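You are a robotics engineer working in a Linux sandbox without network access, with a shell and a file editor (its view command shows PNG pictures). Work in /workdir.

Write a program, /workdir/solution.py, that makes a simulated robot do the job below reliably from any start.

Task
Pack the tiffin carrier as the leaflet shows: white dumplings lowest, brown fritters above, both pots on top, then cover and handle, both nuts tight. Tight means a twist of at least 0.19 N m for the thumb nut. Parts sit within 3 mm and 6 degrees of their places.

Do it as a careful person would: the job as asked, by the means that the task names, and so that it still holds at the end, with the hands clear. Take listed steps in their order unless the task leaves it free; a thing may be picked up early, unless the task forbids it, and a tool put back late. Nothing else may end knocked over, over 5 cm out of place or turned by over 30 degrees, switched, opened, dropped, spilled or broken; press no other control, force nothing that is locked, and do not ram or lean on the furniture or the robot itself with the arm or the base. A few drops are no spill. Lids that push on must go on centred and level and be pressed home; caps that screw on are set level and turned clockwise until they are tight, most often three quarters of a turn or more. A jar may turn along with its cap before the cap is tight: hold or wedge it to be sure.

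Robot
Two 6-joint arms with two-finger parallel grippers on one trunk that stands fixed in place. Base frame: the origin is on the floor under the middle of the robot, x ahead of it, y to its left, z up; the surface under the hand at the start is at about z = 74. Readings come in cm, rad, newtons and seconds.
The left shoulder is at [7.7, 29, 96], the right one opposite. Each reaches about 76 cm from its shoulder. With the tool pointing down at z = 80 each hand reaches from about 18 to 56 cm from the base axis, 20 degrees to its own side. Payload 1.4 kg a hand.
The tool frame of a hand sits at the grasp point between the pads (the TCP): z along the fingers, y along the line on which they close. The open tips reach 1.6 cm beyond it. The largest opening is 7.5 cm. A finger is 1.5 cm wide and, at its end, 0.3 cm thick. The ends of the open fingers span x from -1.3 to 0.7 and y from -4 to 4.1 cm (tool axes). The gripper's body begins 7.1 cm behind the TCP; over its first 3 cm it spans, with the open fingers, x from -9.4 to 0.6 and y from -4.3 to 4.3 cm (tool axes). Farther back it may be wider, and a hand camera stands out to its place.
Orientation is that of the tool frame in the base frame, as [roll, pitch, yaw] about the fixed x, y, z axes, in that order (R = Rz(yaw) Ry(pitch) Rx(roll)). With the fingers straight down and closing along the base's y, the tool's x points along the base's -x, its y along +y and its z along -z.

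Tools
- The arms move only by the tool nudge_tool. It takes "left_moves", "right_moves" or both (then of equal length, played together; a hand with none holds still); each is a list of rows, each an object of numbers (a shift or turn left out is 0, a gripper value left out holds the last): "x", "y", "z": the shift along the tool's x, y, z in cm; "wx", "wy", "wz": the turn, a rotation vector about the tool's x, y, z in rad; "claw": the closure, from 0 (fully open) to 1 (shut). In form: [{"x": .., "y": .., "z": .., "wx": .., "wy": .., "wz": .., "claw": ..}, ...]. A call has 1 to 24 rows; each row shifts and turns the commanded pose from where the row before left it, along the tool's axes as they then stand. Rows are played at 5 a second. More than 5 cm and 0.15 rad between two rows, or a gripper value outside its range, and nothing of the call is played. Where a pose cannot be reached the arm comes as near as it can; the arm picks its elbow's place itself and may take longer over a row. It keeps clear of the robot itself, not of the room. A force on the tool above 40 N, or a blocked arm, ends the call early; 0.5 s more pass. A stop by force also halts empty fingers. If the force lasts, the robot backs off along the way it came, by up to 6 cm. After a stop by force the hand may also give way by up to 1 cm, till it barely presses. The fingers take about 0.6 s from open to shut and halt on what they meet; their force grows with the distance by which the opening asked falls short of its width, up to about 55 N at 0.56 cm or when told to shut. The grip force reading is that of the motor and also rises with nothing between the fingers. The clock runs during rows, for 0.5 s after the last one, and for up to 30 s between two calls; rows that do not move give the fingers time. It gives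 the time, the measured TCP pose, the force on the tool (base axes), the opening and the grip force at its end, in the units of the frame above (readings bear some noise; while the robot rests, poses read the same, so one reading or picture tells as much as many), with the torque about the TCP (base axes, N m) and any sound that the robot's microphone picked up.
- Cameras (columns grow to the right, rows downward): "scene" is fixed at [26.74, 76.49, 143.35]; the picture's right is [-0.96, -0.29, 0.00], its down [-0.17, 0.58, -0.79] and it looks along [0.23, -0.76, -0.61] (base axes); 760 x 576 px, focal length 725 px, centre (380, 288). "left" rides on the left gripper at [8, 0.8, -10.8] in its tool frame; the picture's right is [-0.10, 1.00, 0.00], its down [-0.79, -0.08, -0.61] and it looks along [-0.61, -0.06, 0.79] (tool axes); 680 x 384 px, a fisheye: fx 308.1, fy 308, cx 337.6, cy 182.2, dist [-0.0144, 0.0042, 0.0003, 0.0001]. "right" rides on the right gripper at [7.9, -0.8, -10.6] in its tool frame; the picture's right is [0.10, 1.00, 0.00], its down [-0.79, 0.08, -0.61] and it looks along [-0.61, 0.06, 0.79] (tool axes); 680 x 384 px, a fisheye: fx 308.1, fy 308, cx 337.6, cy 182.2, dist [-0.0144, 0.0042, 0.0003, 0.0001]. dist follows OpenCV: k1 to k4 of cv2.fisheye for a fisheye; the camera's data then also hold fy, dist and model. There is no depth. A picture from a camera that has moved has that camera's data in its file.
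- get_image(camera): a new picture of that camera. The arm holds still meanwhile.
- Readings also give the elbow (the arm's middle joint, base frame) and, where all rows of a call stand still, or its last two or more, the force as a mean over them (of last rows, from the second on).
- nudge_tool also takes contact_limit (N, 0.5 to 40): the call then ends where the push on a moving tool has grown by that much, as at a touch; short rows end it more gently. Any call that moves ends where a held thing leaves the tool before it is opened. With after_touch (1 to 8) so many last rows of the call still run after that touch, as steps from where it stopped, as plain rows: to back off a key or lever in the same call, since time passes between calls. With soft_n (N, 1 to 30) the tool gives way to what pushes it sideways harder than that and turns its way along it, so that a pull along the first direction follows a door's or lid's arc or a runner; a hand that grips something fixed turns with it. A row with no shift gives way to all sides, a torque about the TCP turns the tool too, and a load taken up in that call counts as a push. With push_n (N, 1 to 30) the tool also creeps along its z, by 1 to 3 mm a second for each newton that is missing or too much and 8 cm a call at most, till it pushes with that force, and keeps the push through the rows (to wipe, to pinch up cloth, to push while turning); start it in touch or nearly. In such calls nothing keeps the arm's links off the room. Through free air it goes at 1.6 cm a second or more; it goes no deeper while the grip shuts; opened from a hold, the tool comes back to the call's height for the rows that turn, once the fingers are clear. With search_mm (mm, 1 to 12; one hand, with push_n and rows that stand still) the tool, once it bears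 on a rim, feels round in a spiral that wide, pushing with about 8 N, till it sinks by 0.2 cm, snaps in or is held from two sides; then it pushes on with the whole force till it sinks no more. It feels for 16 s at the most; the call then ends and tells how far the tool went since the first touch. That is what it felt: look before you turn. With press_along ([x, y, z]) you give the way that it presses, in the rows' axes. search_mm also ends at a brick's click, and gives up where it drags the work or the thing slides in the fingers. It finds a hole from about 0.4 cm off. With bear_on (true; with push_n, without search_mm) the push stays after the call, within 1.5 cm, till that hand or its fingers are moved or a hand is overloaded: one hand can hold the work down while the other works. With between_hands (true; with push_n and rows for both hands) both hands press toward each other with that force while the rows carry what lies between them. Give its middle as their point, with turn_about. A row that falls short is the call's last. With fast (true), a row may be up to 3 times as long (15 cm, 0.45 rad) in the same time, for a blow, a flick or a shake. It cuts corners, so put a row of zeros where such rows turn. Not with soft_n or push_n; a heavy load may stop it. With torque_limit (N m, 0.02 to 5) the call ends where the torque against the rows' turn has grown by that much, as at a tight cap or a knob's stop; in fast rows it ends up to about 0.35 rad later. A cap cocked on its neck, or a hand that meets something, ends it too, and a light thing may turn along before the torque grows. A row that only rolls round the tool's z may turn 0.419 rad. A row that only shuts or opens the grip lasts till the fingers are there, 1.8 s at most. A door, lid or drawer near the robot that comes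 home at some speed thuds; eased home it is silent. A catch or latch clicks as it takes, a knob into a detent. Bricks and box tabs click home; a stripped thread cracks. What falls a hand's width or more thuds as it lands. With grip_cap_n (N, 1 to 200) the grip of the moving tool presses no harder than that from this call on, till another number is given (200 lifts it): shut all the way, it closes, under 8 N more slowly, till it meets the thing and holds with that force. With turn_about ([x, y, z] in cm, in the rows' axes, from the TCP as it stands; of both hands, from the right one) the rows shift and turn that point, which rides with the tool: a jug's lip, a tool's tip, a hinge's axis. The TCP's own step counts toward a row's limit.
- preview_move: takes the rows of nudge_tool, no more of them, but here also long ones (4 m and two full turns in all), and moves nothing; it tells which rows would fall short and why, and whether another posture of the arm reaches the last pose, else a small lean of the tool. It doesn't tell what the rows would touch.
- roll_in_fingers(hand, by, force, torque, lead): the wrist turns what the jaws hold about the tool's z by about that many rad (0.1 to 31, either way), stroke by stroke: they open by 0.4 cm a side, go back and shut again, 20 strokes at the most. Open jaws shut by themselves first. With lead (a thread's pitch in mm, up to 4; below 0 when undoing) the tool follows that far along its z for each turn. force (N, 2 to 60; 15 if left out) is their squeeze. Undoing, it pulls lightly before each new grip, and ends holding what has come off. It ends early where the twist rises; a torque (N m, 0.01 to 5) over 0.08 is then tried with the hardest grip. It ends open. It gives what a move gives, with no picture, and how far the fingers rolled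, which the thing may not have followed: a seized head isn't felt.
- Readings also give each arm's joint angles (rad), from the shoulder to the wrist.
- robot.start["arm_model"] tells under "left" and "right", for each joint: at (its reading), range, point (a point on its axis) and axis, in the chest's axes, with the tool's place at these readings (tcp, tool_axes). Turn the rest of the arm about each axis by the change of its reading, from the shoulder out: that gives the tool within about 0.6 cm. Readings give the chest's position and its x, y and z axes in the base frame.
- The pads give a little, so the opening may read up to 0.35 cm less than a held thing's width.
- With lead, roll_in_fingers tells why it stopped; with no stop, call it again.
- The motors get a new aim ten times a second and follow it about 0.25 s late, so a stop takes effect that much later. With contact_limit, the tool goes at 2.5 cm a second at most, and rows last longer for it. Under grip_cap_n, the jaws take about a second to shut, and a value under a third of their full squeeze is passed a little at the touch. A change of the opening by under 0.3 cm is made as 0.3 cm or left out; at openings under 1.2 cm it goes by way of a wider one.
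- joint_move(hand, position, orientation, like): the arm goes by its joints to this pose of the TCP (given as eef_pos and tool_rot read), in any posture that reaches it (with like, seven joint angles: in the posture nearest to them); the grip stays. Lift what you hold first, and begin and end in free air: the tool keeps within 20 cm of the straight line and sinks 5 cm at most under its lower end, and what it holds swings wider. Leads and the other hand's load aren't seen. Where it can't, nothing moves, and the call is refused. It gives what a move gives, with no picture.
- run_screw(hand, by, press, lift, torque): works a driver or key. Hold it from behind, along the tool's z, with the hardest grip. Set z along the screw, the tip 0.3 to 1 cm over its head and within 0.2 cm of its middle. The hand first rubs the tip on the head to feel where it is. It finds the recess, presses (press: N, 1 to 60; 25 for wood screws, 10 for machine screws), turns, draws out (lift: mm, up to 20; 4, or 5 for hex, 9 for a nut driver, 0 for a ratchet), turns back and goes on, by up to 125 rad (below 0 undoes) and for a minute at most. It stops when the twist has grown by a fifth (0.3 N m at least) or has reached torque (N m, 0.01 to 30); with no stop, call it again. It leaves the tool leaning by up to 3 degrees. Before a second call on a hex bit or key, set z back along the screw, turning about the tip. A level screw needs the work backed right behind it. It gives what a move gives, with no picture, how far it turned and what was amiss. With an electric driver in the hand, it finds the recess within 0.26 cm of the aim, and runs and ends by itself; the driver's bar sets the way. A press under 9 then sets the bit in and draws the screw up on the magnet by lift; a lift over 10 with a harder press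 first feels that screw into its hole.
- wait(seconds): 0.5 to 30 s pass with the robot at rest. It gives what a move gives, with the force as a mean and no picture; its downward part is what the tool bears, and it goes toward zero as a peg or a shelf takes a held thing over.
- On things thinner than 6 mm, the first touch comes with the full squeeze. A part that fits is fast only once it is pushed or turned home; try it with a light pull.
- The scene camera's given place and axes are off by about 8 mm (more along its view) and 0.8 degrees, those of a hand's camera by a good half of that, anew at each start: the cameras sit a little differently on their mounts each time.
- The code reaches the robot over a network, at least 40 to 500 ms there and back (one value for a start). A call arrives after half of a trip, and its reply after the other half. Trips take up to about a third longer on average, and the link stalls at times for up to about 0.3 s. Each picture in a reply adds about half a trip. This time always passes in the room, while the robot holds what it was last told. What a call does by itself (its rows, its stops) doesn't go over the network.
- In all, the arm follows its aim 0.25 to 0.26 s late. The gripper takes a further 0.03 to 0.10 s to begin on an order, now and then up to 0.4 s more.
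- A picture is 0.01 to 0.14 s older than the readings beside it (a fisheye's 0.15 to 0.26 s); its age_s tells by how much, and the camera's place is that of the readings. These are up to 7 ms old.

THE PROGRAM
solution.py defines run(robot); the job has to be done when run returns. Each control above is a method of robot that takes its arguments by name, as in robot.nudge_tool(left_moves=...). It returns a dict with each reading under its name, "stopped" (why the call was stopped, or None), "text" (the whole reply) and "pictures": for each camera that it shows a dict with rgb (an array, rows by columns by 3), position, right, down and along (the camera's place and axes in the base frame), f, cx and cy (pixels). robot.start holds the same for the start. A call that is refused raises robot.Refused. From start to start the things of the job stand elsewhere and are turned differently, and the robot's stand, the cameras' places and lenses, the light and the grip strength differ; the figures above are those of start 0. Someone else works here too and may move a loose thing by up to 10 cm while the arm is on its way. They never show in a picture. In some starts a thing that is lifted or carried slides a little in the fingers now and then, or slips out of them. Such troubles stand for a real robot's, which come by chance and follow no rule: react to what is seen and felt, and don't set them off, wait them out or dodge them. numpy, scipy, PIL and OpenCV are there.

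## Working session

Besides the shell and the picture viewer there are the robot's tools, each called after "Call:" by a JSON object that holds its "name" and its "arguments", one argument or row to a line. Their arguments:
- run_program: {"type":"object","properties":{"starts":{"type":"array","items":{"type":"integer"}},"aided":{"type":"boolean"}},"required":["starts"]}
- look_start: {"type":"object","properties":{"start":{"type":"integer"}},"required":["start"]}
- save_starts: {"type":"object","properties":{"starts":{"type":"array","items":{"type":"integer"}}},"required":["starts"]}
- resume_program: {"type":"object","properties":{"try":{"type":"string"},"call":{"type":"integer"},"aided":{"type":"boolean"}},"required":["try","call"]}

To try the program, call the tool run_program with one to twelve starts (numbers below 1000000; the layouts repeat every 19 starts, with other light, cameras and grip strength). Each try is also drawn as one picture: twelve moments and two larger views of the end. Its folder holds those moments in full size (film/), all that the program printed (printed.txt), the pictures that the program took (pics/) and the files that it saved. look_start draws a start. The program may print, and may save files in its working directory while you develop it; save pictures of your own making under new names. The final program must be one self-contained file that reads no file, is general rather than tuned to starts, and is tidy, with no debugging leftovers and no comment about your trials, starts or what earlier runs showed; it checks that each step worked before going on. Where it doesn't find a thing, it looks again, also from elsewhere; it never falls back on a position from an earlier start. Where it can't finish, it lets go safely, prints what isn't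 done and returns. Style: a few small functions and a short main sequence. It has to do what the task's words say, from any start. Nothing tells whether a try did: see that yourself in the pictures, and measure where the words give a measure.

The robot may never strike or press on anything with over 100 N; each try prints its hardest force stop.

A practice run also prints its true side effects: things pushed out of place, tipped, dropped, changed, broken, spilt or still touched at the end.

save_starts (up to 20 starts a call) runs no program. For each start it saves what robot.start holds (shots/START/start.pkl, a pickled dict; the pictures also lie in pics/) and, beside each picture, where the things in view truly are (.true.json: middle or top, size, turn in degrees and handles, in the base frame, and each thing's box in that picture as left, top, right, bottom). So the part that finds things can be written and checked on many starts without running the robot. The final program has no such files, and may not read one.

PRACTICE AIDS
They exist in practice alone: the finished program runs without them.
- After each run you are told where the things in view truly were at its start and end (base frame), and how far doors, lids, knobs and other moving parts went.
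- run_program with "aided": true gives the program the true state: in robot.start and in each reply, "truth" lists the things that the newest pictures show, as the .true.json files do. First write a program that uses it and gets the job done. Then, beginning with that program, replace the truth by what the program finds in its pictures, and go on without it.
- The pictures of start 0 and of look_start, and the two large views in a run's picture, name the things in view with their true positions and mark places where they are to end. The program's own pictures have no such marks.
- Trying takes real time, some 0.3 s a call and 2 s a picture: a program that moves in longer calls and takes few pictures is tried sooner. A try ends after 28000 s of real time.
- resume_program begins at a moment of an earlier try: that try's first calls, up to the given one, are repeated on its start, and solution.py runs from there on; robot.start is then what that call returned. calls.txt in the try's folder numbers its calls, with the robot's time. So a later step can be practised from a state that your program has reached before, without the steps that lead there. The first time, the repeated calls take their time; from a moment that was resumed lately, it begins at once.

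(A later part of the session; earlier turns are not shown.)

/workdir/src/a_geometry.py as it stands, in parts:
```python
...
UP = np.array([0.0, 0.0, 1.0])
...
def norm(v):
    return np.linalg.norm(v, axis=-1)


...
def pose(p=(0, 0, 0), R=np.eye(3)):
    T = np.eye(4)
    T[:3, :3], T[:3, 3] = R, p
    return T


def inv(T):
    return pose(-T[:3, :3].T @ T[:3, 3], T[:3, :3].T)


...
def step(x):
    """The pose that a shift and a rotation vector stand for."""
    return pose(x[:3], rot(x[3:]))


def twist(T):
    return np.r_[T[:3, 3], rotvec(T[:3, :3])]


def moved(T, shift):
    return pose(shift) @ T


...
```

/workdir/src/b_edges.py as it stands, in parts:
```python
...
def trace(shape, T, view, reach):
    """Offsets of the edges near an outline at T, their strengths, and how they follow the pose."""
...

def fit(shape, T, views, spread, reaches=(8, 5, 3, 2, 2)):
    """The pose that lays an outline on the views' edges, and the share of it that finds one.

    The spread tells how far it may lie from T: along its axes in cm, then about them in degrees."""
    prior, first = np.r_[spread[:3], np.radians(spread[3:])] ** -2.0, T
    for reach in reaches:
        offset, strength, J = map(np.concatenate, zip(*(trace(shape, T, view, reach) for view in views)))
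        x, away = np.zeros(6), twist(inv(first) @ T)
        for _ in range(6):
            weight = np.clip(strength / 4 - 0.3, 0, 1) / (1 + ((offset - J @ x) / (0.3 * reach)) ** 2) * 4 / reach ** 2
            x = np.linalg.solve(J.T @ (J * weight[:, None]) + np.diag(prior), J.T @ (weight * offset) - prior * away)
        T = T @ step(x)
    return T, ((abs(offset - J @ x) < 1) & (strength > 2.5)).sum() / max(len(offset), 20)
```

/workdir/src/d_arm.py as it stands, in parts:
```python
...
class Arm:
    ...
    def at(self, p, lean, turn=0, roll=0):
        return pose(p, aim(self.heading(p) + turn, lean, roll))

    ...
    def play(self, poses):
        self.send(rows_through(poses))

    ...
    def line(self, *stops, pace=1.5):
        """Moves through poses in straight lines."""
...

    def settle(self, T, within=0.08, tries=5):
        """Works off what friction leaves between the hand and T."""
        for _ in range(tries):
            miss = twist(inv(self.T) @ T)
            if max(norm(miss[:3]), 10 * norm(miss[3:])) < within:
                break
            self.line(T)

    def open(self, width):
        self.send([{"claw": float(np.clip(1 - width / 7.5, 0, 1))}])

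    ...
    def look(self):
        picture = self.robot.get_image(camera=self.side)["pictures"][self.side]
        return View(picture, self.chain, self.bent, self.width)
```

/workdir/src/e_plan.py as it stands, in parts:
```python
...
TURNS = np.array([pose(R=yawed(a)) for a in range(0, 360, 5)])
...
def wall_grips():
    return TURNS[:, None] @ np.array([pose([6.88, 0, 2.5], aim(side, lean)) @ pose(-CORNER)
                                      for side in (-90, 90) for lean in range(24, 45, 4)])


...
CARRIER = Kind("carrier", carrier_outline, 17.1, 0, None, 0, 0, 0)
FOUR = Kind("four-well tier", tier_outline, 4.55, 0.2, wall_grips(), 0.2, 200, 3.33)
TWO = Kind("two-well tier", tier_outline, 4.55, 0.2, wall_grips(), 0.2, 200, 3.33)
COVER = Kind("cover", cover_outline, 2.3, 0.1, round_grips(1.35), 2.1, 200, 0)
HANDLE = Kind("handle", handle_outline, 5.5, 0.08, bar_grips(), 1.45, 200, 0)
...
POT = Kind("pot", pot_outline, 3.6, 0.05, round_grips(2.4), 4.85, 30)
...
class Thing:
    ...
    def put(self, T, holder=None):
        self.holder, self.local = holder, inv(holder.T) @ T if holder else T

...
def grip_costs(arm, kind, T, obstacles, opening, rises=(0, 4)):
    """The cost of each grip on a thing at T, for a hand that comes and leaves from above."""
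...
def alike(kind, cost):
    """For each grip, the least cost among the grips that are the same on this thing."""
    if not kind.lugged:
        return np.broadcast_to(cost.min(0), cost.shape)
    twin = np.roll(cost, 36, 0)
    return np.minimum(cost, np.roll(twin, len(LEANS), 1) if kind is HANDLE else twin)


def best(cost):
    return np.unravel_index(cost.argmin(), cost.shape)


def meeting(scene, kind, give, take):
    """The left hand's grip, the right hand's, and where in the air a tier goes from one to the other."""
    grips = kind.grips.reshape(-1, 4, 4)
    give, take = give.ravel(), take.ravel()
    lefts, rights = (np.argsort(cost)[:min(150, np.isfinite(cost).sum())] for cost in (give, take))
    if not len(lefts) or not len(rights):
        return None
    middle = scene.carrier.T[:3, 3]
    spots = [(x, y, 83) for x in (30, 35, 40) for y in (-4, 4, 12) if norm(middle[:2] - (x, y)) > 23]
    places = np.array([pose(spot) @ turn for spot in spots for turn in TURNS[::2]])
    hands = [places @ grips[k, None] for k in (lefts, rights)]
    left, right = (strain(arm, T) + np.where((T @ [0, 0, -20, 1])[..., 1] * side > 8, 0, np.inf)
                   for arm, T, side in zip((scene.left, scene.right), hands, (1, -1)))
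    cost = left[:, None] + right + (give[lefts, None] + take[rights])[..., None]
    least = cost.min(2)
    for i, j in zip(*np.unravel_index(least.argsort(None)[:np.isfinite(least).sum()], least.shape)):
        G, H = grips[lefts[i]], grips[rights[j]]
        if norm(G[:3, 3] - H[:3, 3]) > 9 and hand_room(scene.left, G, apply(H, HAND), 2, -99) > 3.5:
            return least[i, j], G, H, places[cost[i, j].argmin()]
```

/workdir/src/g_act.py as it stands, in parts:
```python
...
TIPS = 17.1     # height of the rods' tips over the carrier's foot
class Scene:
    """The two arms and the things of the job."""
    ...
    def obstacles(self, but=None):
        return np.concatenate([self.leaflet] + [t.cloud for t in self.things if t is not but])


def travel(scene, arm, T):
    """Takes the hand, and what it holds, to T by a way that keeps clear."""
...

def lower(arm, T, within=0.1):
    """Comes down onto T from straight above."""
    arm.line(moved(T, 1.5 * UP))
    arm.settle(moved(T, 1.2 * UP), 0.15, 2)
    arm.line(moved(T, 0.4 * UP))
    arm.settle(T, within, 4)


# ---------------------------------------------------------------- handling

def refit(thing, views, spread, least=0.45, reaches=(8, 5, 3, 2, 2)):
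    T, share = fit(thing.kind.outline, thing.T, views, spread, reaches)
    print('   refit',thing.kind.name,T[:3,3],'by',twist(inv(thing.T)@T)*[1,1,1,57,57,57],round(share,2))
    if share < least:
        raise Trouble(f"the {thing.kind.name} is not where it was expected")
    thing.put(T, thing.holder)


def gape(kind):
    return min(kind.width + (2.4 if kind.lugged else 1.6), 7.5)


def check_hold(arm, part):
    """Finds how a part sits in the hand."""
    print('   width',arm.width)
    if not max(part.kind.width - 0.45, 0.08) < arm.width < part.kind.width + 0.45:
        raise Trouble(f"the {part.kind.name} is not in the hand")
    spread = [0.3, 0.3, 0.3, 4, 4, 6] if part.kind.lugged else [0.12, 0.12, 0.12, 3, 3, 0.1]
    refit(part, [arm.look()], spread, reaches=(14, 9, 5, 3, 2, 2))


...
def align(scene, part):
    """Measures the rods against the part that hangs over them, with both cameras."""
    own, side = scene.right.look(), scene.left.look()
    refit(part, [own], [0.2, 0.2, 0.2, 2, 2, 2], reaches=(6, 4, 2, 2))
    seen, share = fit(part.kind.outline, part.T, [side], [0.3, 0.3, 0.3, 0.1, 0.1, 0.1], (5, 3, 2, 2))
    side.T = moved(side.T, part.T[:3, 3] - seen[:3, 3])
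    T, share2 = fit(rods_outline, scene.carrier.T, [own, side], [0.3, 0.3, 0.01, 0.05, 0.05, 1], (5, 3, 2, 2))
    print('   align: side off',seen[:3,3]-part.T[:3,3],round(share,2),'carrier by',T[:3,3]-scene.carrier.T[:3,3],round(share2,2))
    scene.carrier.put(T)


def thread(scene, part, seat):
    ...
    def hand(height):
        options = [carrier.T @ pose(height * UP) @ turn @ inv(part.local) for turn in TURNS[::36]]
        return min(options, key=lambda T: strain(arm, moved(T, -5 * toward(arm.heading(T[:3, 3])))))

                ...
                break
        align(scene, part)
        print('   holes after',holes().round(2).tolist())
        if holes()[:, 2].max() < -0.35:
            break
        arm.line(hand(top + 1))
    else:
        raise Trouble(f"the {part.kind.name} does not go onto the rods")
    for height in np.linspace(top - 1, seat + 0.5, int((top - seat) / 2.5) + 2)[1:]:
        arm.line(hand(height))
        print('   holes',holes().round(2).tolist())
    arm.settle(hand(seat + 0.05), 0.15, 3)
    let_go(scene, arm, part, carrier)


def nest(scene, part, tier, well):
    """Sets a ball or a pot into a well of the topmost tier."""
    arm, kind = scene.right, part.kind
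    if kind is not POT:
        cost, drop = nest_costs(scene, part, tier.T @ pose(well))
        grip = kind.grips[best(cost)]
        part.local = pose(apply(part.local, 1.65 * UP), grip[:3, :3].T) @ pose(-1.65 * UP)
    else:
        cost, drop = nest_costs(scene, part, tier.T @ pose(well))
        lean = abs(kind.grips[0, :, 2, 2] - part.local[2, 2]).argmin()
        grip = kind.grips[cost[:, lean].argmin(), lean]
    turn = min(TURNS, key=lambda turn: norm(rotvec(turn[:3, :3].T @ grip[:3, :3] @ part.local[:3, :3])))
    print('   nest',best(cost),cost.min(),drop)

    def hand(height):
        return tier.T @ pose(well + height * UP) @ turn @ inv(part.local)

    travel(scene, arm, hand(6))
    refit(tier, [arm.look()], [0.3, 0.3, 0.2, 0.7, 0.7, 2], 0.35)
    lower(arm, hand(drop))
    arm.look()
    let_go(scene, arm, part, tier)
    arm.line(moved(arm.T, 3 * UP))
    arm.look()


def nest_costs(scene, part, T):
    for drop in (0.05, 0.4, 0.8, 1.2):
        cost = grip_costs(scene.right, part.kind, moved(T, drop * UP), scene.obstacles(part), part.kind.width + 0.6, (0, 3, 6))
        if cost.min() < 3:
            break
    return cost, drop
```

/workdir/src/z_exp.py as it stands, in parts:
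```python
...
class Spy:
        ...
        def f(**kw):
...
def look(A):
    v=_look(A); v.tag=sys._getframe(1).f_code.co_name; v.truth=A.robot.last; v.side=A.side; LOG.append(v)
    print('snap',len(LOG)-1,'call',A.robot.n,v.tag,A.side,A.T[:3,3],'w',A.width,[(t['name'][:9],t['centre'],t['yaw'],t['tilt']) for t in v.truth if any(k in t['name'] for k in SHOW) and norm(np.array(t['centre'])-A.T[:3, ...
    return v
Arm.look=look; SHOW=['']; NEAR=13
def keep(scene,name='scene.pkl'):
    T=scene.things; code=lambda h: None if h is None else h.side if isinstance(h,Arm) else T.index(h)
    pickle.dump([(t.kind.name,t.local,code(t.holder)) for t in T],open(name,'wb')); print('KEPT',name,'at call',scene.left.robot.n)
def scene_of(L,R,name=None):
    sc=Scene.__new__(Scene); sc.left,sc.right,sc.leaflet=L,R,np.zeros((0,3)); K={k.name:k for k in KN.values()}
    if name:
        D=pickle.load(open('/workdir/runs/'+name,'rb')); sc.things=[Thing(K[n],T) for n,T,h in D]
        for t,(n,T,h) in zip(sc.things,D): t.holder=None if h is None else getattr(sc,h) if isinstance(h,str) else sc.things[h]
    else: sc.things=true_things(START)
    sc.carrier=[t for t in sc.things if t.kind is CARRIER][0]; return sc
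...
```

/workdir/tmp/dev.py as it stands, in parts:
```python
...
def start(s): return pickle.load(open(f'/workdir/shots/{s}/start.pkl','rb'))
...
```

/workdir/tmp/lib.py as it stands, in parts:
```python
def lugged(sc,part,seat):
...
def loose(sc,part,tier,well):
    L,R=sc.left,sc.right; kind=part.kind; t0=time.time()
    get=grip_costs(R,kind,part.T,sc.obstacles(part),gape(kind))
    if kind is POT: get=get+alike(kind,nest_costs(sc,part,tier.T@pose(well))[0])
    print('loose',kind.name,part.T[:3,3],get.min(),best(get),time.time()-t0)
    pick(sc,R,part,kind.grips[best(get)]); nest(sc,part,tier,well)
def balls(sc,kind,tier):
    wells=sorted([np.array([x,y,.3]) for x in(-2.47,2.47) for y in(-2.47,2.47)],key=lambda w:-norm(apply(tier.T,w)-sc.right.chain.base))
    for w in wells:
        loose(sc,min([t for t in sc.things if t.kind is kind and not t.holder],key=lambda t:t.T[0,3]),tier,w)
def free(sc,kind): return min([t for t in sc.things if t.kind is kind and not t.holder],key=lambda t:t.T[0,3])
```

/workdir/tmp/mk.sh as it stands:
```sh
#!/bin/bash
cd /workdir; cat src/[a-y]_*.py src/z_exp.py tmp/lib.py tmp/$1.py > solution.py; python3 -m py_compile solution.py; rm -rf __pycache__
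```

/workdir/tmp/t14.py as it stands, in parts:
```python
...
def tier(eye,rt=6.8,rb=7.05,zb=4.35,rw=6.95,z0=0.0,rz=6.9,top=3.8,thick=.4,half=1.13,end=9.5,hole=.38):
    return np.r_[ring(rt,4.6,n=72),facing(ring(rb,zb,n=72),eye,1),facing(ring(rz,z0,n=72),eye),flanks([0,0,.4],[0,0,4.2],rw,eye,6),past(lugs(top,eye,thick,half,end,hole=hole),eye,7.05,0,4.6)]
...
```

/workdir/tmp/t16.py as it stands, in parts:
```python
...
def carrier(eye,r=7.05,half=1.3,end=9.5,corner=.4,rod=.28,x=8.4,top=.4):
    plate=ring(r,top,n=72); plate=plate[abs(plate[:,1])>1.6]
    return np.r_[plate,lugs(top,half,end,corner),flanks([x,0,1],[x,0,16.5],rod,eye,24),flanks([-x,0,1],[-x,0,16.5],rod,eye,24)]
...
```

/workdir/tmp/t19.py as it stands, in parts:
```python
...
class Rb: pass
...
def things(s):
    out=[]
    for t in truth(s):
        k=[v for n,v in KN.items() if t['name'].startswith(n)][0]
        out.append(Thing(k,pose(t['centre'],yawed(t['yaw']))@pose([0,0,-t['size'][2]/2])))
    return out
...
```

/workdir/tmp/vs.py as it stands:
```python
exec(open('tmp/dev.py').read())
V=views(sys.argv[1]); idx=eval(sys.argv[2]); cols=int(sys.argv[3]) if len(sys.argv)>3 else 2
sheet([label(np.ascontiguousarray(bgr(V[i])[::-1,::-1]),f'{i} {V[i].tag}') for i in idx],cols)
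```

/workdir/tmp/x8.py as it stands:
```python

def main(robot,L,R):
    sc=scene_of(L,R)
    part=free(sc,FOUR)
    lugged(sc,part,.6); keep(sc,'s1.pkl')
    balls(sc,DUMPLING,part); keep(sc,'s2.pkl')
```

View /workdir/tmp/sheet.png

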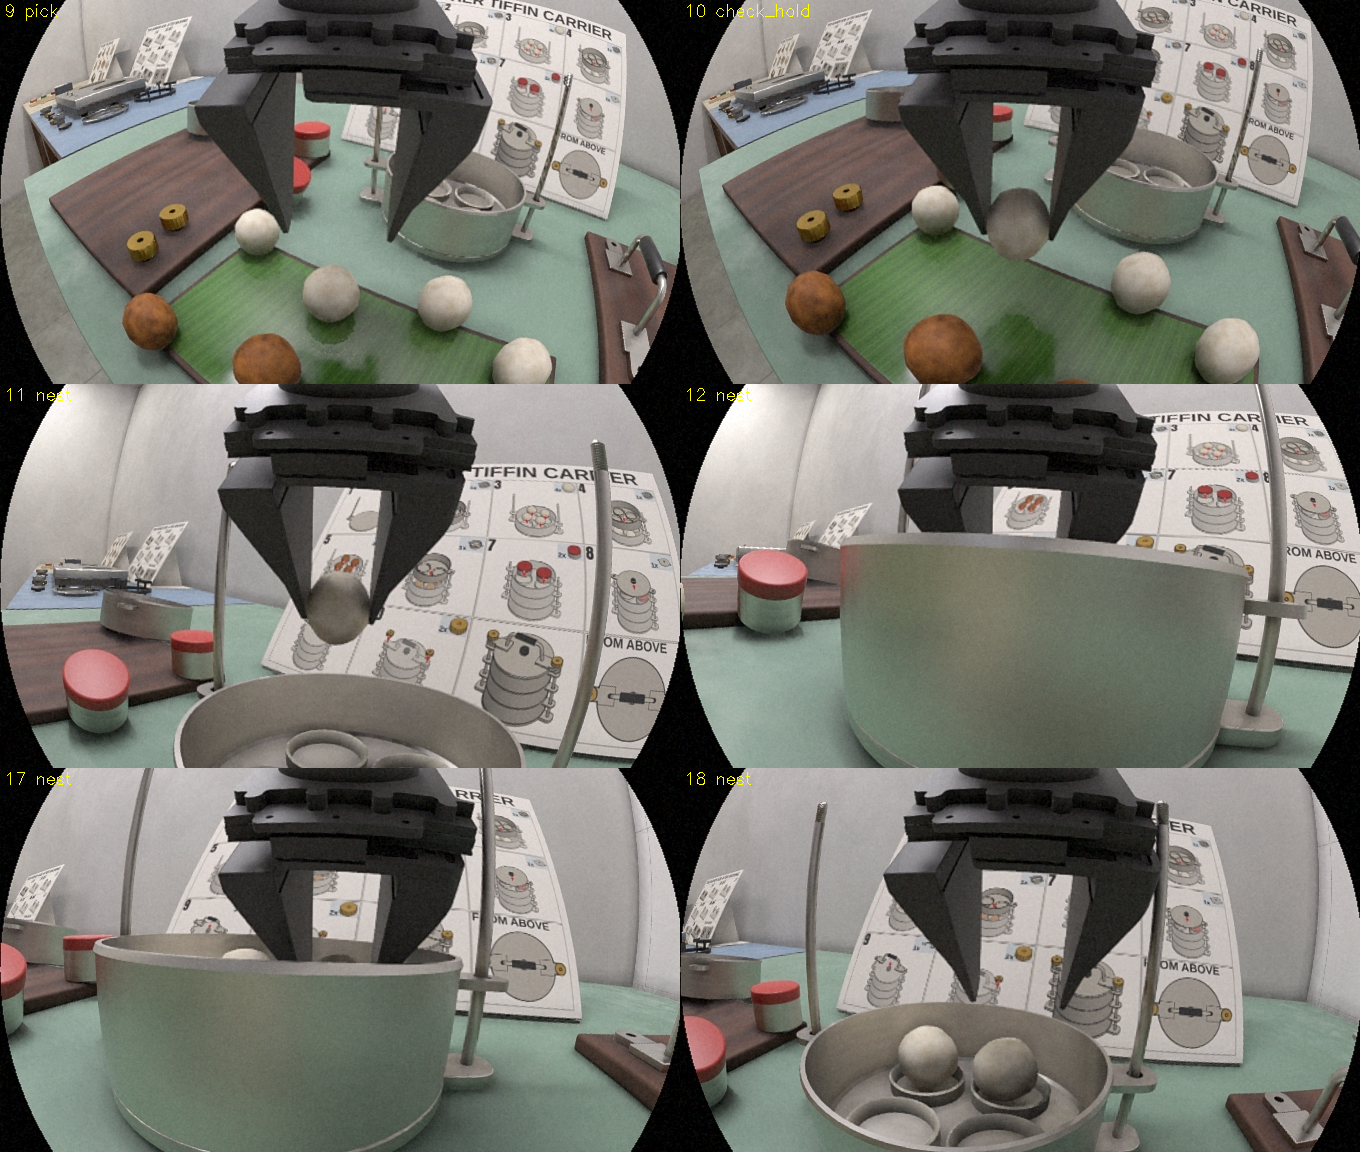

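```bash
cd /workdir && python3 - <<'E'
s=open('src/d_arm.py').read()
a=s.index("    def settle"); b=s.index("    def open")
s=s[:a]+'''    def settle(self, T, within=0.08, tries=5, play=0.15):
        """Works off what friction leaves between the hand and T; the height may be off by some play."""
        for _ in range(tries):
            goal = moved(T, UP * np.clip(self.T[2, 3] - T[2, 3], -play, play))
            miss = twist(inv(self.T) @ goal)
            if max(norm(miss[:3]), 8 * norm(miss[3:])) < within:
                break
            self.line(goal)

'''+s[b:]
open('src/d_arm.py','w').write(s)
s=open('src/g_act.py').read()
a=s.index("def lower("); b=s.index("# ---------------------------------------------------------------- handling")
s=s[:a]+'''def lower(arm, T, within=0.1):
    """Comes down onto T from straight above."""
    arm.line(moved(T, 1.6 * UP))
    arm.settle(moved(T, 1.3 * UP), 0.15, 2, 0.3)
    arm.line(moved(T, 0.5 * UP))
    arm.settle(moved(T, 0.35 * UP), within, 4, 0.2)
    arm.line(T)


'''+s[b:]
s=s.replace("max(part.kind.width - 0.45, 0.08) < arm.width < part.kind.width + 0.45","max(part.kind.width - 0.7, 0.08) < arm.width < part.kind.width + 0.45")
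a=s.index("    if kind is not POT:"); b=s.index("    turn = min(TURNS")
s=s[:a]+'''    cost, drop = nest_costs(scene, part, tier.T @ pose(well))
    lean = abs(kind.grips[0, :, 2, 2] - part.local[2, 2]).argmin()
    grip = kind.grips[cost[:, lean].argmin(), lean]
'''+s[b:]
s=s.replace("""    arm.settle(hand(seat + 0.05), 0.15, 3)
""","""    arm.settle(hand(seat + 0.3), 0.12, 2, 0.3)
    arm.line(hand(seat - 0.1))
""")
s=s.replace("for height in np.linspace(top - 1, seat + 0.5,","for height in np.linspace(top - 1, seat + 0.6,")
open('src/g_act.py','w').write(s)
s=open('src/b_edges.py').read()
s=s.replace("1.72","1.75")
open('src/b_edges.py','w').write(s)
s=open('tmp/lib.py').read()
s=s.replace("if kind is POT: get=get","get=get").replace("[x,y,.3]","[x,y,.55]")
open('tmp/lib.py','w').write(s)
open('tmp/x8.py','w').write('''
def main(robot,L,R):
    sc=scene_of(L,R,'014_start0/s1.pkl')
    part=free(sc,FOUR); part.put(part.T@pose([0,0,0]))
    T,share=None,0
    travel(sc,L,L.at([52,30,92],35)); a=L.look(); travel(sc,L,L.at([55,20,92],35,25)); b=L.look()
    refit(part,[a,b],[1,1,1,10,10,5],.2,(20,14,9,5,3,2,2))
    lugged(sc,part,5.35); keep(sc,'s2.pkl')
    two=free(sc,TWO); lugged(sc,two,9.9); keep(sc,'s3.pkl')
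    pot=max([t for t in sc.things if t.kind is POT],key=lambda t:-t.T[0,3])
    lugged(sc,free(sc,COVER),14.45); keep(sc,'s4.pkl')
    lugged(sc,free(sc,HANDLE),14.85); keep(sc,'s5.pkl')
''')
s=open('src/z_exp.py').read()
s=s.replace("SHOW=['']; NEAR=13","SHOW=['']; NEAR=13; FOCUS=['']").replace("any(k in t['name'] for k in SHOW)","any(k in t['name'] for k in SHOW)")
open('src/z_exp.py','w').write(s)
open('tmp/x8.py','a').write("SHOW=['tier','carr','nut']\n")
E
tmp/mk.sh x8
```

```text
(no output)
```

Call:
{"name": "resume_program", "arguments": {
  "try": "014_start0",
  "call": 43,
  "aided": true
}}

```text
start 0: the program ran to its end; ended at 56 s after 4 calls; force stops 0; side effects: none; picture: runs/015_start0/film.png
truly, at the start (base frame, cm): tiffin carrier middle [65.3, -10.2, 82.5], turned -83.0 degrees; four-well tier middle [70.2, 28.3, 77.4], turned -128.0 degrees; rice dumpling middle [50.7, 2.0, 76.4], turned 171.0 degrees; rice dumpling middle [48.7, -6.4, 76.4], turned -90.0 degrees; rice dumpling middle [51.7, -13.1, 76.4], turned 3.0 degrees; rice dumpling middle [48.7, -19.2, 76.4], turned -90.0 degrees; four-well tier middle [46.2, 24.5, 77.5], turned -86.0 degrees; unniyappam fritter middle [39.7, 1.5, 76.4], turned 55.0 degrees; unniyappam fritter middle [42.3, -6.4, 76.4], turned -90.0 degrees; unniyappam fritter middle [42.3, -12.8, 76.4], turned -90.0 degrees; unniyappam fritter middle [39.7, -18.2, 76.4], turned 85.0 degrees; two-well tier middle [67.1, -50.5, 77.5], turned -131.0 degrees; chutney pot middle [68.8, 9.4, 77.0], turned -74.0 degrees; chutney pot middle [58.3, 5.4, 76.5], turned -28.0 degrees; carrier cover middle [42.8, -45.3, 76.4], turned 105.0 degrees; carrying handle middle [60.1, -30.3, 78.0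], turned 0.0 degrees
truly, at the end (base frame, cm): tiffin carrier middle [65.3, -10.2, 82.5], turned -83.0 degrees; four-well tier middle [70.2, 28.3, 77.4], turned -128.0 degrees; rice dumpling middle [50.7, 2.0, 76.4], turned 171.0 degrees; rice dumpling middle [48.7, -6.4, 76.4], turned -90.0 degrees; rice dumpling middle [51.7, -13.1, 76.4], turned 3.0 degrees; rice dumpling middle [48.7, -19.2, 76.4], turned -90.0 degrees; four-well tier middle [65.1, -10.2, 77.1], turned -83.0 degrees; unniyappam fritter middle [39.7, 1.5, 76.4], turned 55.0 degrees; unniyappam fritter middle [42.3, -6.4, 76.4], turned -90.0 degrees; unniyappam fritter middle [42.3, -12.8, 76.4], turned -90.0 degrees; unniyappam fritter middle [39.7, -18.2, 76.4], turned 85.0 degrees; chutney pot middle [68.8, 9.4, 77.0], turned -74.0 degrees; chutney pot middle [58.3, 5.4, 76.5], turned -28.0 degrees; carrier cover middle [42.8, -45.3, 76.4], turned 105.0 degrees; carrying handle middle [60.1, -30.3, 78.0], turned 0.0 degrees; thumb nut middle [47.9, 10.3, 76.0], turned 4.0 degrees
```

```bash
cd /workdir && cat runs/015_start0/out.txt | grep -v '^   holes \[' | cut -c1-220
```

```text
snap 0 call 2 main left [52.1  29.4  92.11] w 7.49 []
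snap 1 call 4 main left [55.16 20.52 92.1 ] w 7.49 []
   refit four-well tier [69.69 28.38 75.12] by [ 0.25 -0.45  0.02 -7.38 -6.77 -0.95] 0.8
Traceback (most recent call last):
  File "solution.py", line 1054, in run
    try: main(*setup(robot,START))
         ~~~~^^^^^^^^^^^^^^^^^^^^^
  File "solution.py", line 1088, in main
    lugged(sc,part,5.35); keep(sc,'s2.pkl')
    ~~~~~~^^^^^^^^^^^^^^
  File "solution.py", line 1066, in lugged
    c,G,H,M=meeting(sc,kind,grip_costs(L,kind,part.T,sc.obstacles(part),gape(kind)),put); print('meet',c,G[:3,3],H[:3,3],M[:3,3],bearing(M[:3,0]),np.degrees(np.arccos(-G[2,2])),np.degrees(np.arccos(-H[2,2])),time.time()-
    ^^^^^^^
TypeError: cannot unpack non-iterable NoneType object
```

```bash
cd /workdir && cat > tmp/t20.py <<'E'
LIB=1; exec(open('tmp/t19.py').read())
def scene(s):
    r=Rb(); r.start=start(s); sc=Scene(r); sc.things=things(s); sc.carrier=[t for t in sc.things if t.kind is CARRIER][0]; return sc
if not globals().get('LIB2'):
 for s in range(19):
  sc=scene(s); L,R=sc.left,sc.right; out=[]
  for part,seat in zip(sorted([t for t in sc.things if t.kind is FOUR],key=lambda t:t.T[0,3]),(.8,5.35)):
    kind=FOUR; top=TIPS-kind.under+1-seat; t0=time.time()
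    put=alike(kind,grip_costs(R,kind,sc.carrier.T@pose(seat*UP),sc.obstacles(part),kind.width+1.2,(0,top/2,top)))
    d=(put+grip_costs(R,kind,part.T,sc.obstacles(part),gape(kind))).min(); get=grip_costs(L,kind,part.T,sc.obstacles(part),gape(kind))
    m=meeting(sc,kind,get,put)
    out.append(f"{part.T[:2,3]} put {put.min():.1f}/{np.isfinite(put).sum()} direct {d:.1f} get {get.min():.1f}/{np.isfinite(get).sum()} meet {m[0] if m else np.inf:.1f} {time.time()-t0:.1f}s")
    if seat<1: part.put(sc.carrier.T@pose(seat*UP))
  print(s,sc.carrier.T[:2,3],' | '.join(out))
E
python3 tmp/t20.py
```

```text
0 [ 65.3 -10.2] [46.2 24.5] put 0.5/54 direct 2.4 get 0.1/364 meet 0.8 0.2s | [70.2 28.3] put 0.5/54 direct inf get 0.5/43 meet 1.0 0.1s
1 [ 63.5 -18.2] [44.5 30.4] put 0.4/154 direct inf get 0.1/363 meet 0.6 0.3s | [65.8 28.8] put 0.4/162 direct inf get 0.3/137 meet 0.8 0.2s
2 [51.5  3.7] [35.6 35.6] put 0.3/202 direct inf get 0.2/296 meet inf 0.2s | [55.8 38.1] put 0.4/226 direct inf get 0.2/291 meet inf 0.2s
3 [ 51.1 -13.9] [28.  27.8] put 0.3/304 direct 1.5 get 0.3/124 meet 0.9 0.3s | [53.1 23.3] put 0.3/394 direct inf get 0.2/292 meet 0.6 0.4s
4 [ 51.9 -15.1] [31.7 25.3] put 0.3/304 direct 1.4 get 0.2/210 meet 0.8 0.3s | [54.8 19.8] put 0.3/366 direct inf get 0.2/299 meet 0.6 0.4s
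5 [ 57.  -10.7] [35.6 32.1] put 0.3/252 direct inf get 0.2/290 meet 0.7 0.3s | [63.5 33.5] put 0.3/286 direct inf get 0.2/194 meet 0.8 0.3s
6 [65.  -6.9] [42.2 33.1] put 0.6/36 direct inf get 0.1/359 meet 0.8 0.2s | [68.6 31.1] put 0.6/36 direct inf get 0.4/70 meet 1.0 0.1s
7 [ 52.  -12.8] [36.9 25.2] put 0.3/290 direct 0.9 get 0.1/312 meet 0.8 0.4s | [55.5 33.7] put 0.3/374 direct inf get 0.2/266 meet 0.6 0.3s
8 [ 66.6 -10.8] [45.6 29.9] put 0.6/36 direct inf get 0.1/365 meet 0.8 0.1s | [73.8 24.1] put 0.6/36 direct inf get 1.3/1 meet 2.0 0.0s
9 [ 58.5 -13.5] [40.9 27.1] put 0.3/234 direct 1.4 get 0.1/352 meet 0.6 0.3s | [63.7 33.1] put 0.3/268 direct inf get 0.2/183 meet 0.6 0.3s
10 [61.5 -9.4] [47.8 31.7] put 0.4/136 direct inf get 0.1/358 meet 0.6 0.2s | [68.9 32.7] put 0.4/138 direct inf get 0.4/63 meet 1.0 0.1s
11 [ 65.3 -15.4] [46.4 29.3] put 0.5/88 direct inf get 0.1/365 meet 0.8 0.2s | [69.  29.7] put 0.4/88 direct inf get 0.4/94 meet 0.9 0.1s
12 [ 65. -13.] [42.7 26.7] put 0.5/84 direct inf get 0.1/359 meet 0.6 0.2s | [70.5 24.6] put 0.5/84 direct inf get 0.5/55 meet 1.0 0.1s
13 [54.5 -7.7] [38.1 31. ] put 0.3/244 direct inf get 0.2/322 meet 0.7 0.3s | [58.1 31. ] put 0.3/294 direct inf get 0.2/258 meet 0.7 0.3s
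14 [ 53.2 -12.1] [36.  27.3] put 0.3/272 direct 1.1 get 0.2/294 meet 0.9 0.3s | [52.  30.8] put 0.3/356 direct inf get 0.1/308 meet 0.5 0.3s
15 [ 53.3 -11.2] [33.7 31.4] put 0.3/260 direct 2.1 get 0.2/242 meet 0.6 0.2s | [59.1 31.8] put 0.3/366 direct inf get 0.2/234 meet 0.6 0.3s
16 [57.4 -8.2] [44.1 25.7] put 0.3/238 direct 1.7 get 0.1/363 meet 0.6 0.3s | [63.4 22.7] put 0.4/264 direct inf get 0.2/206 meet 0.7 0.2s
17 [58.3 -1.8] [38.7 39.5] put 0.4/128 direct inf get 0.1/336 meet 0.6 0.2s | [63.  30.9] put 0.4/130 direct inf get 0.2/217 meet 0.7 0.2s
18 [54.4 -7.6] [35.4 28.2] put 0.3/234 direct 1.0 get 0.2/284 meet 0.7 0.3s | [56.5 33.7] put 0.3/312 direct inf get 0.2/255 meet 0.6 0.2s
```

```bash
cd /workdir && python3 - <<'E'
s=open('src/e_plan.py').read()
s=s.replace("for lean in range(24, 45, 4)])","for lean in range(24, 57, 4)])")
s=s.replace("for y in (-4, 4, 12) if","for y in (-12, -4, 4, 12, 20) if")
s=s.replace("def best(cost):",'''def thread_costs(scene, part, seat):
    """The cost of each grip for sliding a part down the rods, in view of the hand's camera."""
    kind, way = part.kind, TIPS - part.kind.under + 1 - seat
    cost = grip_costs(scene.right, kind, scene.carrier.T @ pose(seat * UP), scene.obstacles(part), kind.width + 1.2,
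                      (0, way / 2, way))
    return alike(kind, np.where(kind.grips[..., 2, 2] < -0.7, cost, np.inf))


def best(cost):''')
open('src/e_plan.py','w').write(s)
for f in('tmp/lib.py','tmp/t20.py'):
    s=open(f).read()
    s=s.replace("put=alike(kind,grip_costs(R,kind,sc.carrier.T@pose(seat*UP),sc.obstacles(part),kind.width+1.2,(0,top/2,top)))","put=thread_costs(sc,part,seat)")
    open(f,'w').write(s)
E
python3 tmp/t20.py | sed -n '1p;3p;9p'; tmp/mk.sh x8
```

```text
0 [ 65.3 -10.2] [46.2 24.5] put 0.5/54 direct 2.4 get 0.1/518 meet 0.8 0.3s | [70.2 28.3] put 0.5/54 direct inf get 0.4/119 meet 1.0 0.2s
2 [51.5  3.7] [35.6 35.6] put 0.3/202 direct inf get 0.2/378 meet inf 0.3s | [55.8 38.1] put 0.4/226 direct inf get 0.2/435 meet inf 0.3s
8 [ 66.6 -10.8] [45.6 29.9] put 0.6/36 direct inf get 0.1/512 meet 0.8 0.2s | [73.8 24.1] put 0.6/36 direct inf get 0.7/42 meet 1.5 0.1s/workdir/src/e_plan.py:87: RuntimeWarning: invalid value encountered in arccos
  forearm = np.arctan2(fourth[..., 2], (fourth * out).sum(-1)) - np.arccos(np.minimum((span - 62 / span) / 50.4, 1))
```

Call:
{"name": "resume_program", "arguments": {
  "try": "014_start0",
  "call": 43,
  "aided": true
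}}

```text
start 0: the program ran to its end; ended at 77 s after 22 calls; force stops 0; side effects: carrier tier is still touched; picture: runs/016_start0/film.png
truly, at the start (base frame, cm): tiffin carrier middle [65.3, -10.2, 82.5], turned -83.0 degrees; four-well tier middle [70.2, 28.3, 77.4], turned -128.0 degrees; rice dumpling middle [50.7, 2.0, 76.4], turned 171.0 degrees; rice dumpling middle [48.7, -6.4, 76.4], turned -90.0 degrees; rice dumpling middle [51.7, -13.1, 76.4], turned 3.0 degrees; rice dumpling middle [48.7, -19.2, 76.4], turned -90.0 degrees; four-well tier middle [46.2, 24.5, 77.5], turned -86.0 degrees; unniyappam fritter middle [39.7, 1.5, 76.4], turned 55.0 degrees; unniyappam fritter middle [42.3, -6.4, 76.4], turned -90.0 degrees; unniyappam fritter middle [42.3, -12.8, 76.4], turned -90.0 degrees; unniyappam fritter middle [39.7, -18.2, 76.4], turned 85.0 degrees; two-well tier middle [67.1, -50.5, 77.5], turned -131.0 degrees; chutney pot middle [68.8, 9.4, 77.0], turned -74.0 degrees; chutney pot middle [58.3, 5.4, 76.5], turned -28.0 degrees; carrier cover middle [42.8, -45.3, 76.4], turned 105.0 degrees; carrying handle middle [60.1, -30.3, 78.0], turned 0.0 degrees
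truly, at the end (base frame, cm): tiffin carrier middle [65.3, -10.2, 82.5], turned -83.0 degrees; four-well tier middle [40.1, -3.9, 86.0], turned 176.0 degrees; rice dumpling middle [50.7, 2.0, 76.4], turned 171.0 degrees; rice dumpling middle [48.7, -6.4, 76.4], turned -90.0 degrees; rice dumpling middle [51.7, -13.1, 76.4], turned 3.0 degrees; rice dumpling middle [48.7, -19.2, 76.4], turned -90.0 degrees; four-well tier middle [65.1, -10.2, 77.1], turned -83.0 degrees; unniyappam fritter middle [39.7, 1.5, 76.4], turned 55.0 degrees; unniyappam fritter middle [42.3, -6.4, 76.4], turned -90.0 degrees; unniyappam fritter middle [42.3, -12.8, 76.4], turned -90.0 degrees; unniyappam fritter middle [39.7, -18.2, 76.4], turned 85.0 degrees; two-well tier middle [67.1, -50.5, 77.5], turned -131.0 degrees; chutney pot middle [68.8, 9.4, 77.0], turned -74.0 degrees; chutney pot middle [58.3, 5.4, 76.5], turned -28.0 degrees; carrier cover middle [42.8, -45.3, 76.4], turned 105.0 degrees; carrying handle middle [60.1, -30.3, 78.0], turned 0.0 degrees
```

```bash
cd /workdir && cat runs/016_start0/out.txt | grep -v '^   holes \[' | cut -c1-220
```

```text
snap 0 call 2 main left [52.1  29.4  92.11] w 7.49 []
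snap 1 call 4 main left [55.31 20.65 92.18] w 7.49 []
   refit four-well tier [69.89 28.42 75.06] by [ 0.1  -0.32 -0.04 -7.25 -5.36  1.29] 0.59
meet 1.1541664569930008 [6.65 2.01 3.89] [-5.95  3.52  4.07] [40. -4. 83.] 170.0 56.0 44.0 0.16007232666015625
snap 2 call 7 pick left [66.61 21.94 84.92] w 2.62 [('four-well', [70.2, 28.3, 77.4], -128.0, 10)]
   refit four-well tier [69.9  28.51 75.01] by [-0.09 -0.04 -0.05 -0.07 -0.91 -1.4 ] 0.93
   width 0.45
snap 3 call 17 check_hold left [67.96 22.01 82.42] w 0.45 [('four-well', [69.6, 28.4, 80.7], -124.0, 5)]
   refit four-well tier [69.18 28.51 77.97] by [ 0.3  -0.38 -0.28  0.74  0.02 -2.26] 0.47
   width 0.42
snap 4 call 19 check_hold left [33.72 -5.39 87.52] w 0.42 [('four-well', [40.1, -3.9, 86.0], 176.0, 5)]
   refit four-well tier [40.24 -3.56 83.34] by [ 0.15 -0.22 -0.04  0.25 -0.64 -0.7 ] 0.55
snap 5 call 22 pick right [44.88 -9.37 93.02] w 2.59 [('four-well', [40.1, -3.9, 86.0], 176.0, 5)]
   refit four-well tier [40.33 -3.7  83.42] by [-0.11  0.12  0.08  0.7   1.68 -3.6 ] 0.36
Traceback (most recent call last):
  File "solution.py", line 1062, in run
    try: main(*setup(robot,START))
         ~~~~^^^^^^^^^^^^^^^^^^^^^
  File "solution.py", line 1096, in main
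    lugged(sc,part,5.35); keep(sc,'s2.pkl')
    ~~~~~~^^^^^^^^^^^^^^
  File "solution.py", line 1075, in lugged
    pick(sc,L,part,G); travel(sc,L,M@inv(part.local)); check_hold(L,part); pick(sc,R,part,H)
                                                                           ~~~~^^^^^^^^^^^^^
  File "solution.py", line 889, in pick
    refit(part, [arm.look()], [0.3, 0.3, 0.15, 1, 1, 2])
    ~~~~~^^^^^^^^^^^^^^^^^^^^^^^^^^^^^^^^^^^^^^^^^^^^^^^
  File "solution.py", line 868, in refit
    raise Trouble(f"the {thing.kind.name} is not where it was expected")
<run_path>.Trouble: the four-well tier is not where it was expected
```

```bash
cd /workdir && python3 tmp/vs.py runs/016_start0 "[2,3,4,5]" 2; sed 's/ F .* w / w /' runs/016_start0/trace.txt | tail -12
```

```text
8 line l 3 [68.4  21.64 81.11] lag [ 0.15 -0.44  0.28] [ 0.1 -0.2  0.1] w 2.62 0.1
9 line l 1 [68.48 21.8  81.26] lag [ 0.34 -0.4   0.44] [-0.4 -0.3 -0.2] w 2.62 0.1
10 line l 1 [68.28 21.72 80.91] lag [ 0.32 -0.43  0.12] [-0.5 -0.1 -0.4] w 2.62 0.1
11 line l 1 [68.31 21.63 80.59] lag [ 0.36 -0.36  0.59] [-0.7 -0.3 -0.4] w 2.62 0.2
12 line l 1 [68.24 21.58 80.24] lag [ 0.34 -0.32  0.65] [-0.9 -0.6 -0.6] w 2.62 0.1
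13 line l 1 [68.16 21.64 79.34] lag [ 0.23 -0.23  0.37] [-0.4 -0.2 -0.2] w 2.62 0.1
14 pick l 1 [68.27 21.55 79.46] lag [ 0.34 -0.32  0.49] [-0.6 -0.5 -0.3] w 0.45 54.8
15 main l 4 [68.35 21.57 79.54] lag [-0.7  -0.31 -1.16] [-0.3  2.6 -0.2] w 0.45 55.5
16 line l 3 [68.23 21.56 82.81] lag [-0.78 -0.35 -1.9 ] [-0.2  3.1 -0.2] w 0.45 55.1
18 go l 21 [33.46 -5.92 88.04] lag [-0.34  0.68 -1.41] [1.9 2.6 0.5] w 0.42 55.0
20 pick r 1 [58.18 -8.57 81.16] lag [0.   0.01 0.05] [ 0.   0.2 -0.2] w 2.59 0.0
21 go r 6 [44.76 -8.69 94.05] lag [ 0.17 -0.09  0.24] [-0.3  0.3 -0.5] w 2.59 0.0
```

View /workdir/tmp/sheet.png

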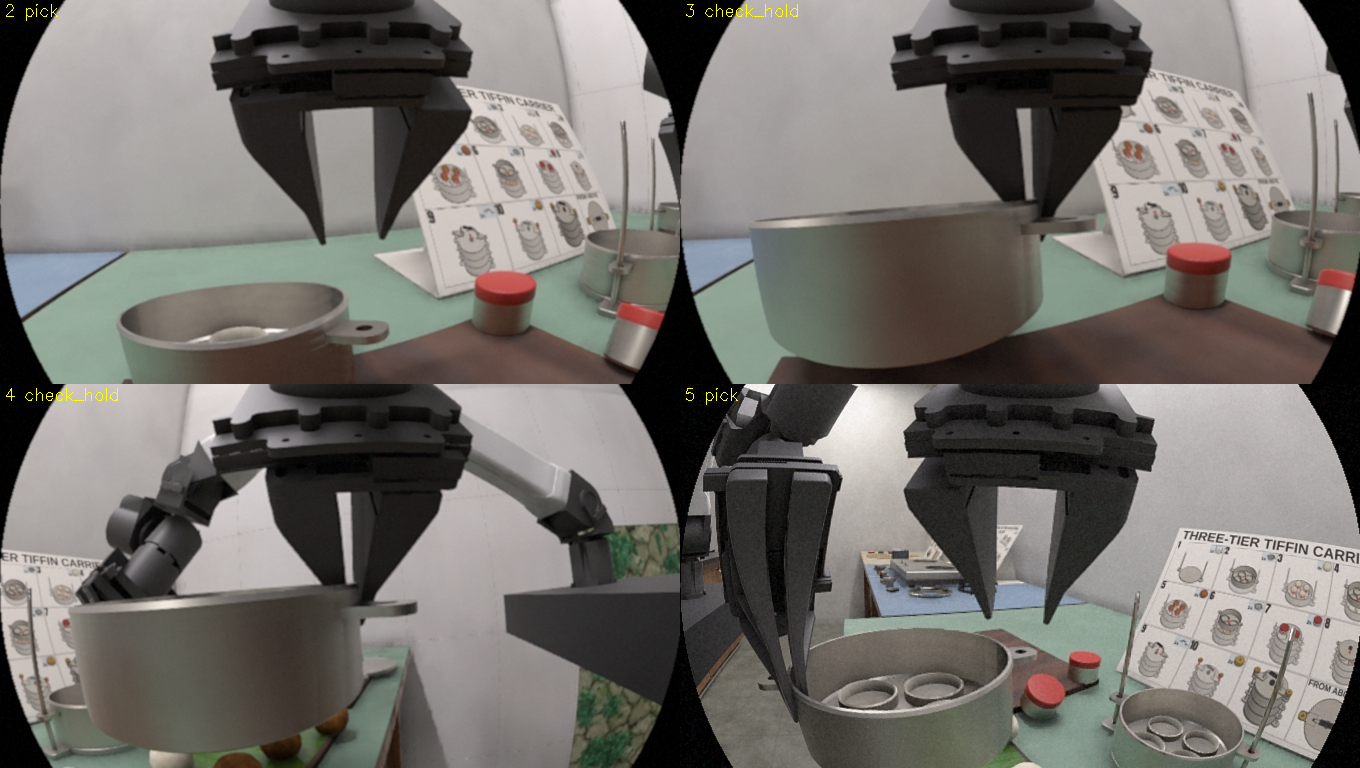

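```bash
cd /workdir && python3 - <<'E'
s=open('src/b_edges.py').read()
a=s.index("def fit(")
s=s[:a]+'''def fit(shape, guess, views, spread, reaches=(8, 5, 3, 2, 2), start=np.zeros(6)):
    """The pose that lays an outline on the views' edges, and the share of it that finds one.

    The spread tells how far it may lie from the guess: along its axes in cm, then about them in degrees."""
    spread = np.r_[spread[:3], np.radians(spread[3:])]
    T, prior = guess @ step(start * spread), spread ** -2.0
    for reach in reaches:
        offset, strength, J = map(np.concatenate, zip(*(trace(shape, T, view, reach) for view in views)))
        x, away = np.zeros(6), twist(inv(guess) @ T)
        for _ in range(6):
            weight = np.clip(strength / 4 - 0.3, 0, 1) / (1 + ((offset - J @ x) / (0.3 * reach)) ** 2) * 4 / reach ** 2
            x = np.linalg.solve(J.T @ (J * weight[:, None]) + np.diag(prior), J.T @ (weight * offset) - prior * away)
        T = T @ step(x)
    return T, ((abs(offset - J @ x) < 1) & (strength > 2.5)).sum() / max(len(offset), 20)


def search(shape, guess, views, spread, enough=0.75, tries=16):
    """The best of fits from several starts."""
    found = []
    for start in np.r_[np.zeros((1, 6)), np.random.default_rng(0).normal(size=(tries - 1, 6))]:
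        found.append(fit(shape, guess, views, spread, (12, 8, 5, 3, 2, 2), start))
        if found[-1][1] > enough:
            break
    return max(found, key=lambda f: f[1])
'''
open('src/b_edges.py','w').write(s)
s=open('src/g_act.py').read()
s=s.replace("""def refit(thing, views, spread, least=0.45, reaches=(8, 5, 3, 2, 2)):
    T, share = fit(thing.kind.outline, thing.T, views, spread, reaches)""","""def refit(thing, views, spread, least=0.45):
    T, share = search(thing.kind.outline, thing.T, views, spread)""")
s=s.replace(", reaches=(14, 9, 5, 3, 2, 2))",")").replace(", reaches=(6, 4, 2, 2))",")")
s=s.replace("refit(part, [arm.look()], [0.3, 0.3, 0.15, 1, 1, 2])","refit(part, [arm.look()], [0.5, 0.5, 0.5, 4, 4, 5] if part.holder else [0.3, 0.3, 0.15, 1, 1, 2])")
open('src/g_act.py','w').write(s)
s=open('src/e_plan.py').read()
s=s.replace("np.arccos(np.minimum((span - 62 / span) / 50.4, 1))","np.arccos(np.clip((span - 62 / span) / 50.4, 0, 1))")
open('src/e_plan.py','w').write(s)
s=open('tmp/x8.py').read()
s=s.replace(",.2,(20,14,9,5,3,2,2))",",.2)")
open('tmp/x8.py','w').write(s)
E
tmp/mk.sh x8
```

```text
(no output)
```

Call:
{"name": "resume_program", "arguments": {
  "try": "014_start0",
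  "call": 43,
  "aided": true
}}

```text
start 0: the program ran to its end; ended at 176 s after 115 calls; force stops 0; side effects: none; picture: runs/017_start0/film.png
truly, at the start (base frame, cm): tiffin carrier middle [65.3, -10.2, 82.5], turned -83.0 degrees; four-well tier middle [70.2, 28.3, 77.4], turned -128.0 degrees; rice dumpling middle [50.7, 2.0, 76.4], turned 171.0 degrees; rice dumpling middle [48.7, -6.4, 76.4], turned -90.0 degrees; rice dumpling middle [51.7, -13.1, 76.4], turned 3.0 degrees; rice dumpling middle [48.7, -19.2, 76.4], turned -90.0 degrees; four-well tier middle [46.2, 24.5, 77.5], turned -86.0 degrees; unniyappam fritter middle [39.7, 1.5, 76.4], turned 55.0 degrees; unniyappam fritter middle [42.3, -6.4, 76.4], turned -90.0 degrees; unniyappam fritter middle [42.3, -12.8, 76.4], turned -90.0 degrees; unniyappam fritter middle [39.7, -18.2, 76.4], turned 85.0 degrees; two-well tier middle [67.1, -50.5, 77.5], turned -131.0 degrees; chutney pot middle [68.8, 9.4, 77.0], turned -74.0 degrees; chutney pot middle [58.3, 5.4, 76.5], turned -28.0 degrees; carrier cover middle [42.8, -45.3, 76.4], turned 105.0 degrees; carrying handle middle [60.1, -30.3, 78.0], turned 0.0 degrees
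truly, at the end (base frame, cm): tiffin carrier middle [62.8, -10.3, 82.5], turned -56.0 degrees; four-well tier middle [62.8, -10.3, 81.7], turned 124.0 degrees; rice dumpling middle [50.7, 2.0, 76.4], turned 171.0 degrees; rice dumpling middle [48.7, -6.4, 76.4], turned -90.0 degrees; rice dumpling middle [51.7, -13.1, 76.4], turned 3.0 degrees; rice dumpling middle [48.7, -19.2, 76.4], turned -90.0 degrees; four-well tier middle [62.7, -10.3, 77.1], turned -56.0 degrees; unniyappam fritter middle [39.7, 1.5, 76.4], turned 55.0 degrees; unniyappam fritter middle [42.3, -6.4, 76.4], turned -90.0 degrees; unniyappam fritter middle [42.3, -12.8, 76.4], turned -90.0 degrees; unniyappam fritter middle [39.7, -18.2, 76.4], turned 85.0 degrees; two-well tier middle [62.8, -10.3, 86.3], turned -56.0 degrees; chutney pot middle [68.8, 9.4, 77.0], turned -74.0 degrees; chutney pot middle [58.3, 5.4, 76.5], turned -28.0 degrees; carrier cover middle [45.1, -43.4, 76.4], turned 105.0 degrees; carrying handle middle [60.1, -30.3, 78.0], turned 0.0 degrees
```

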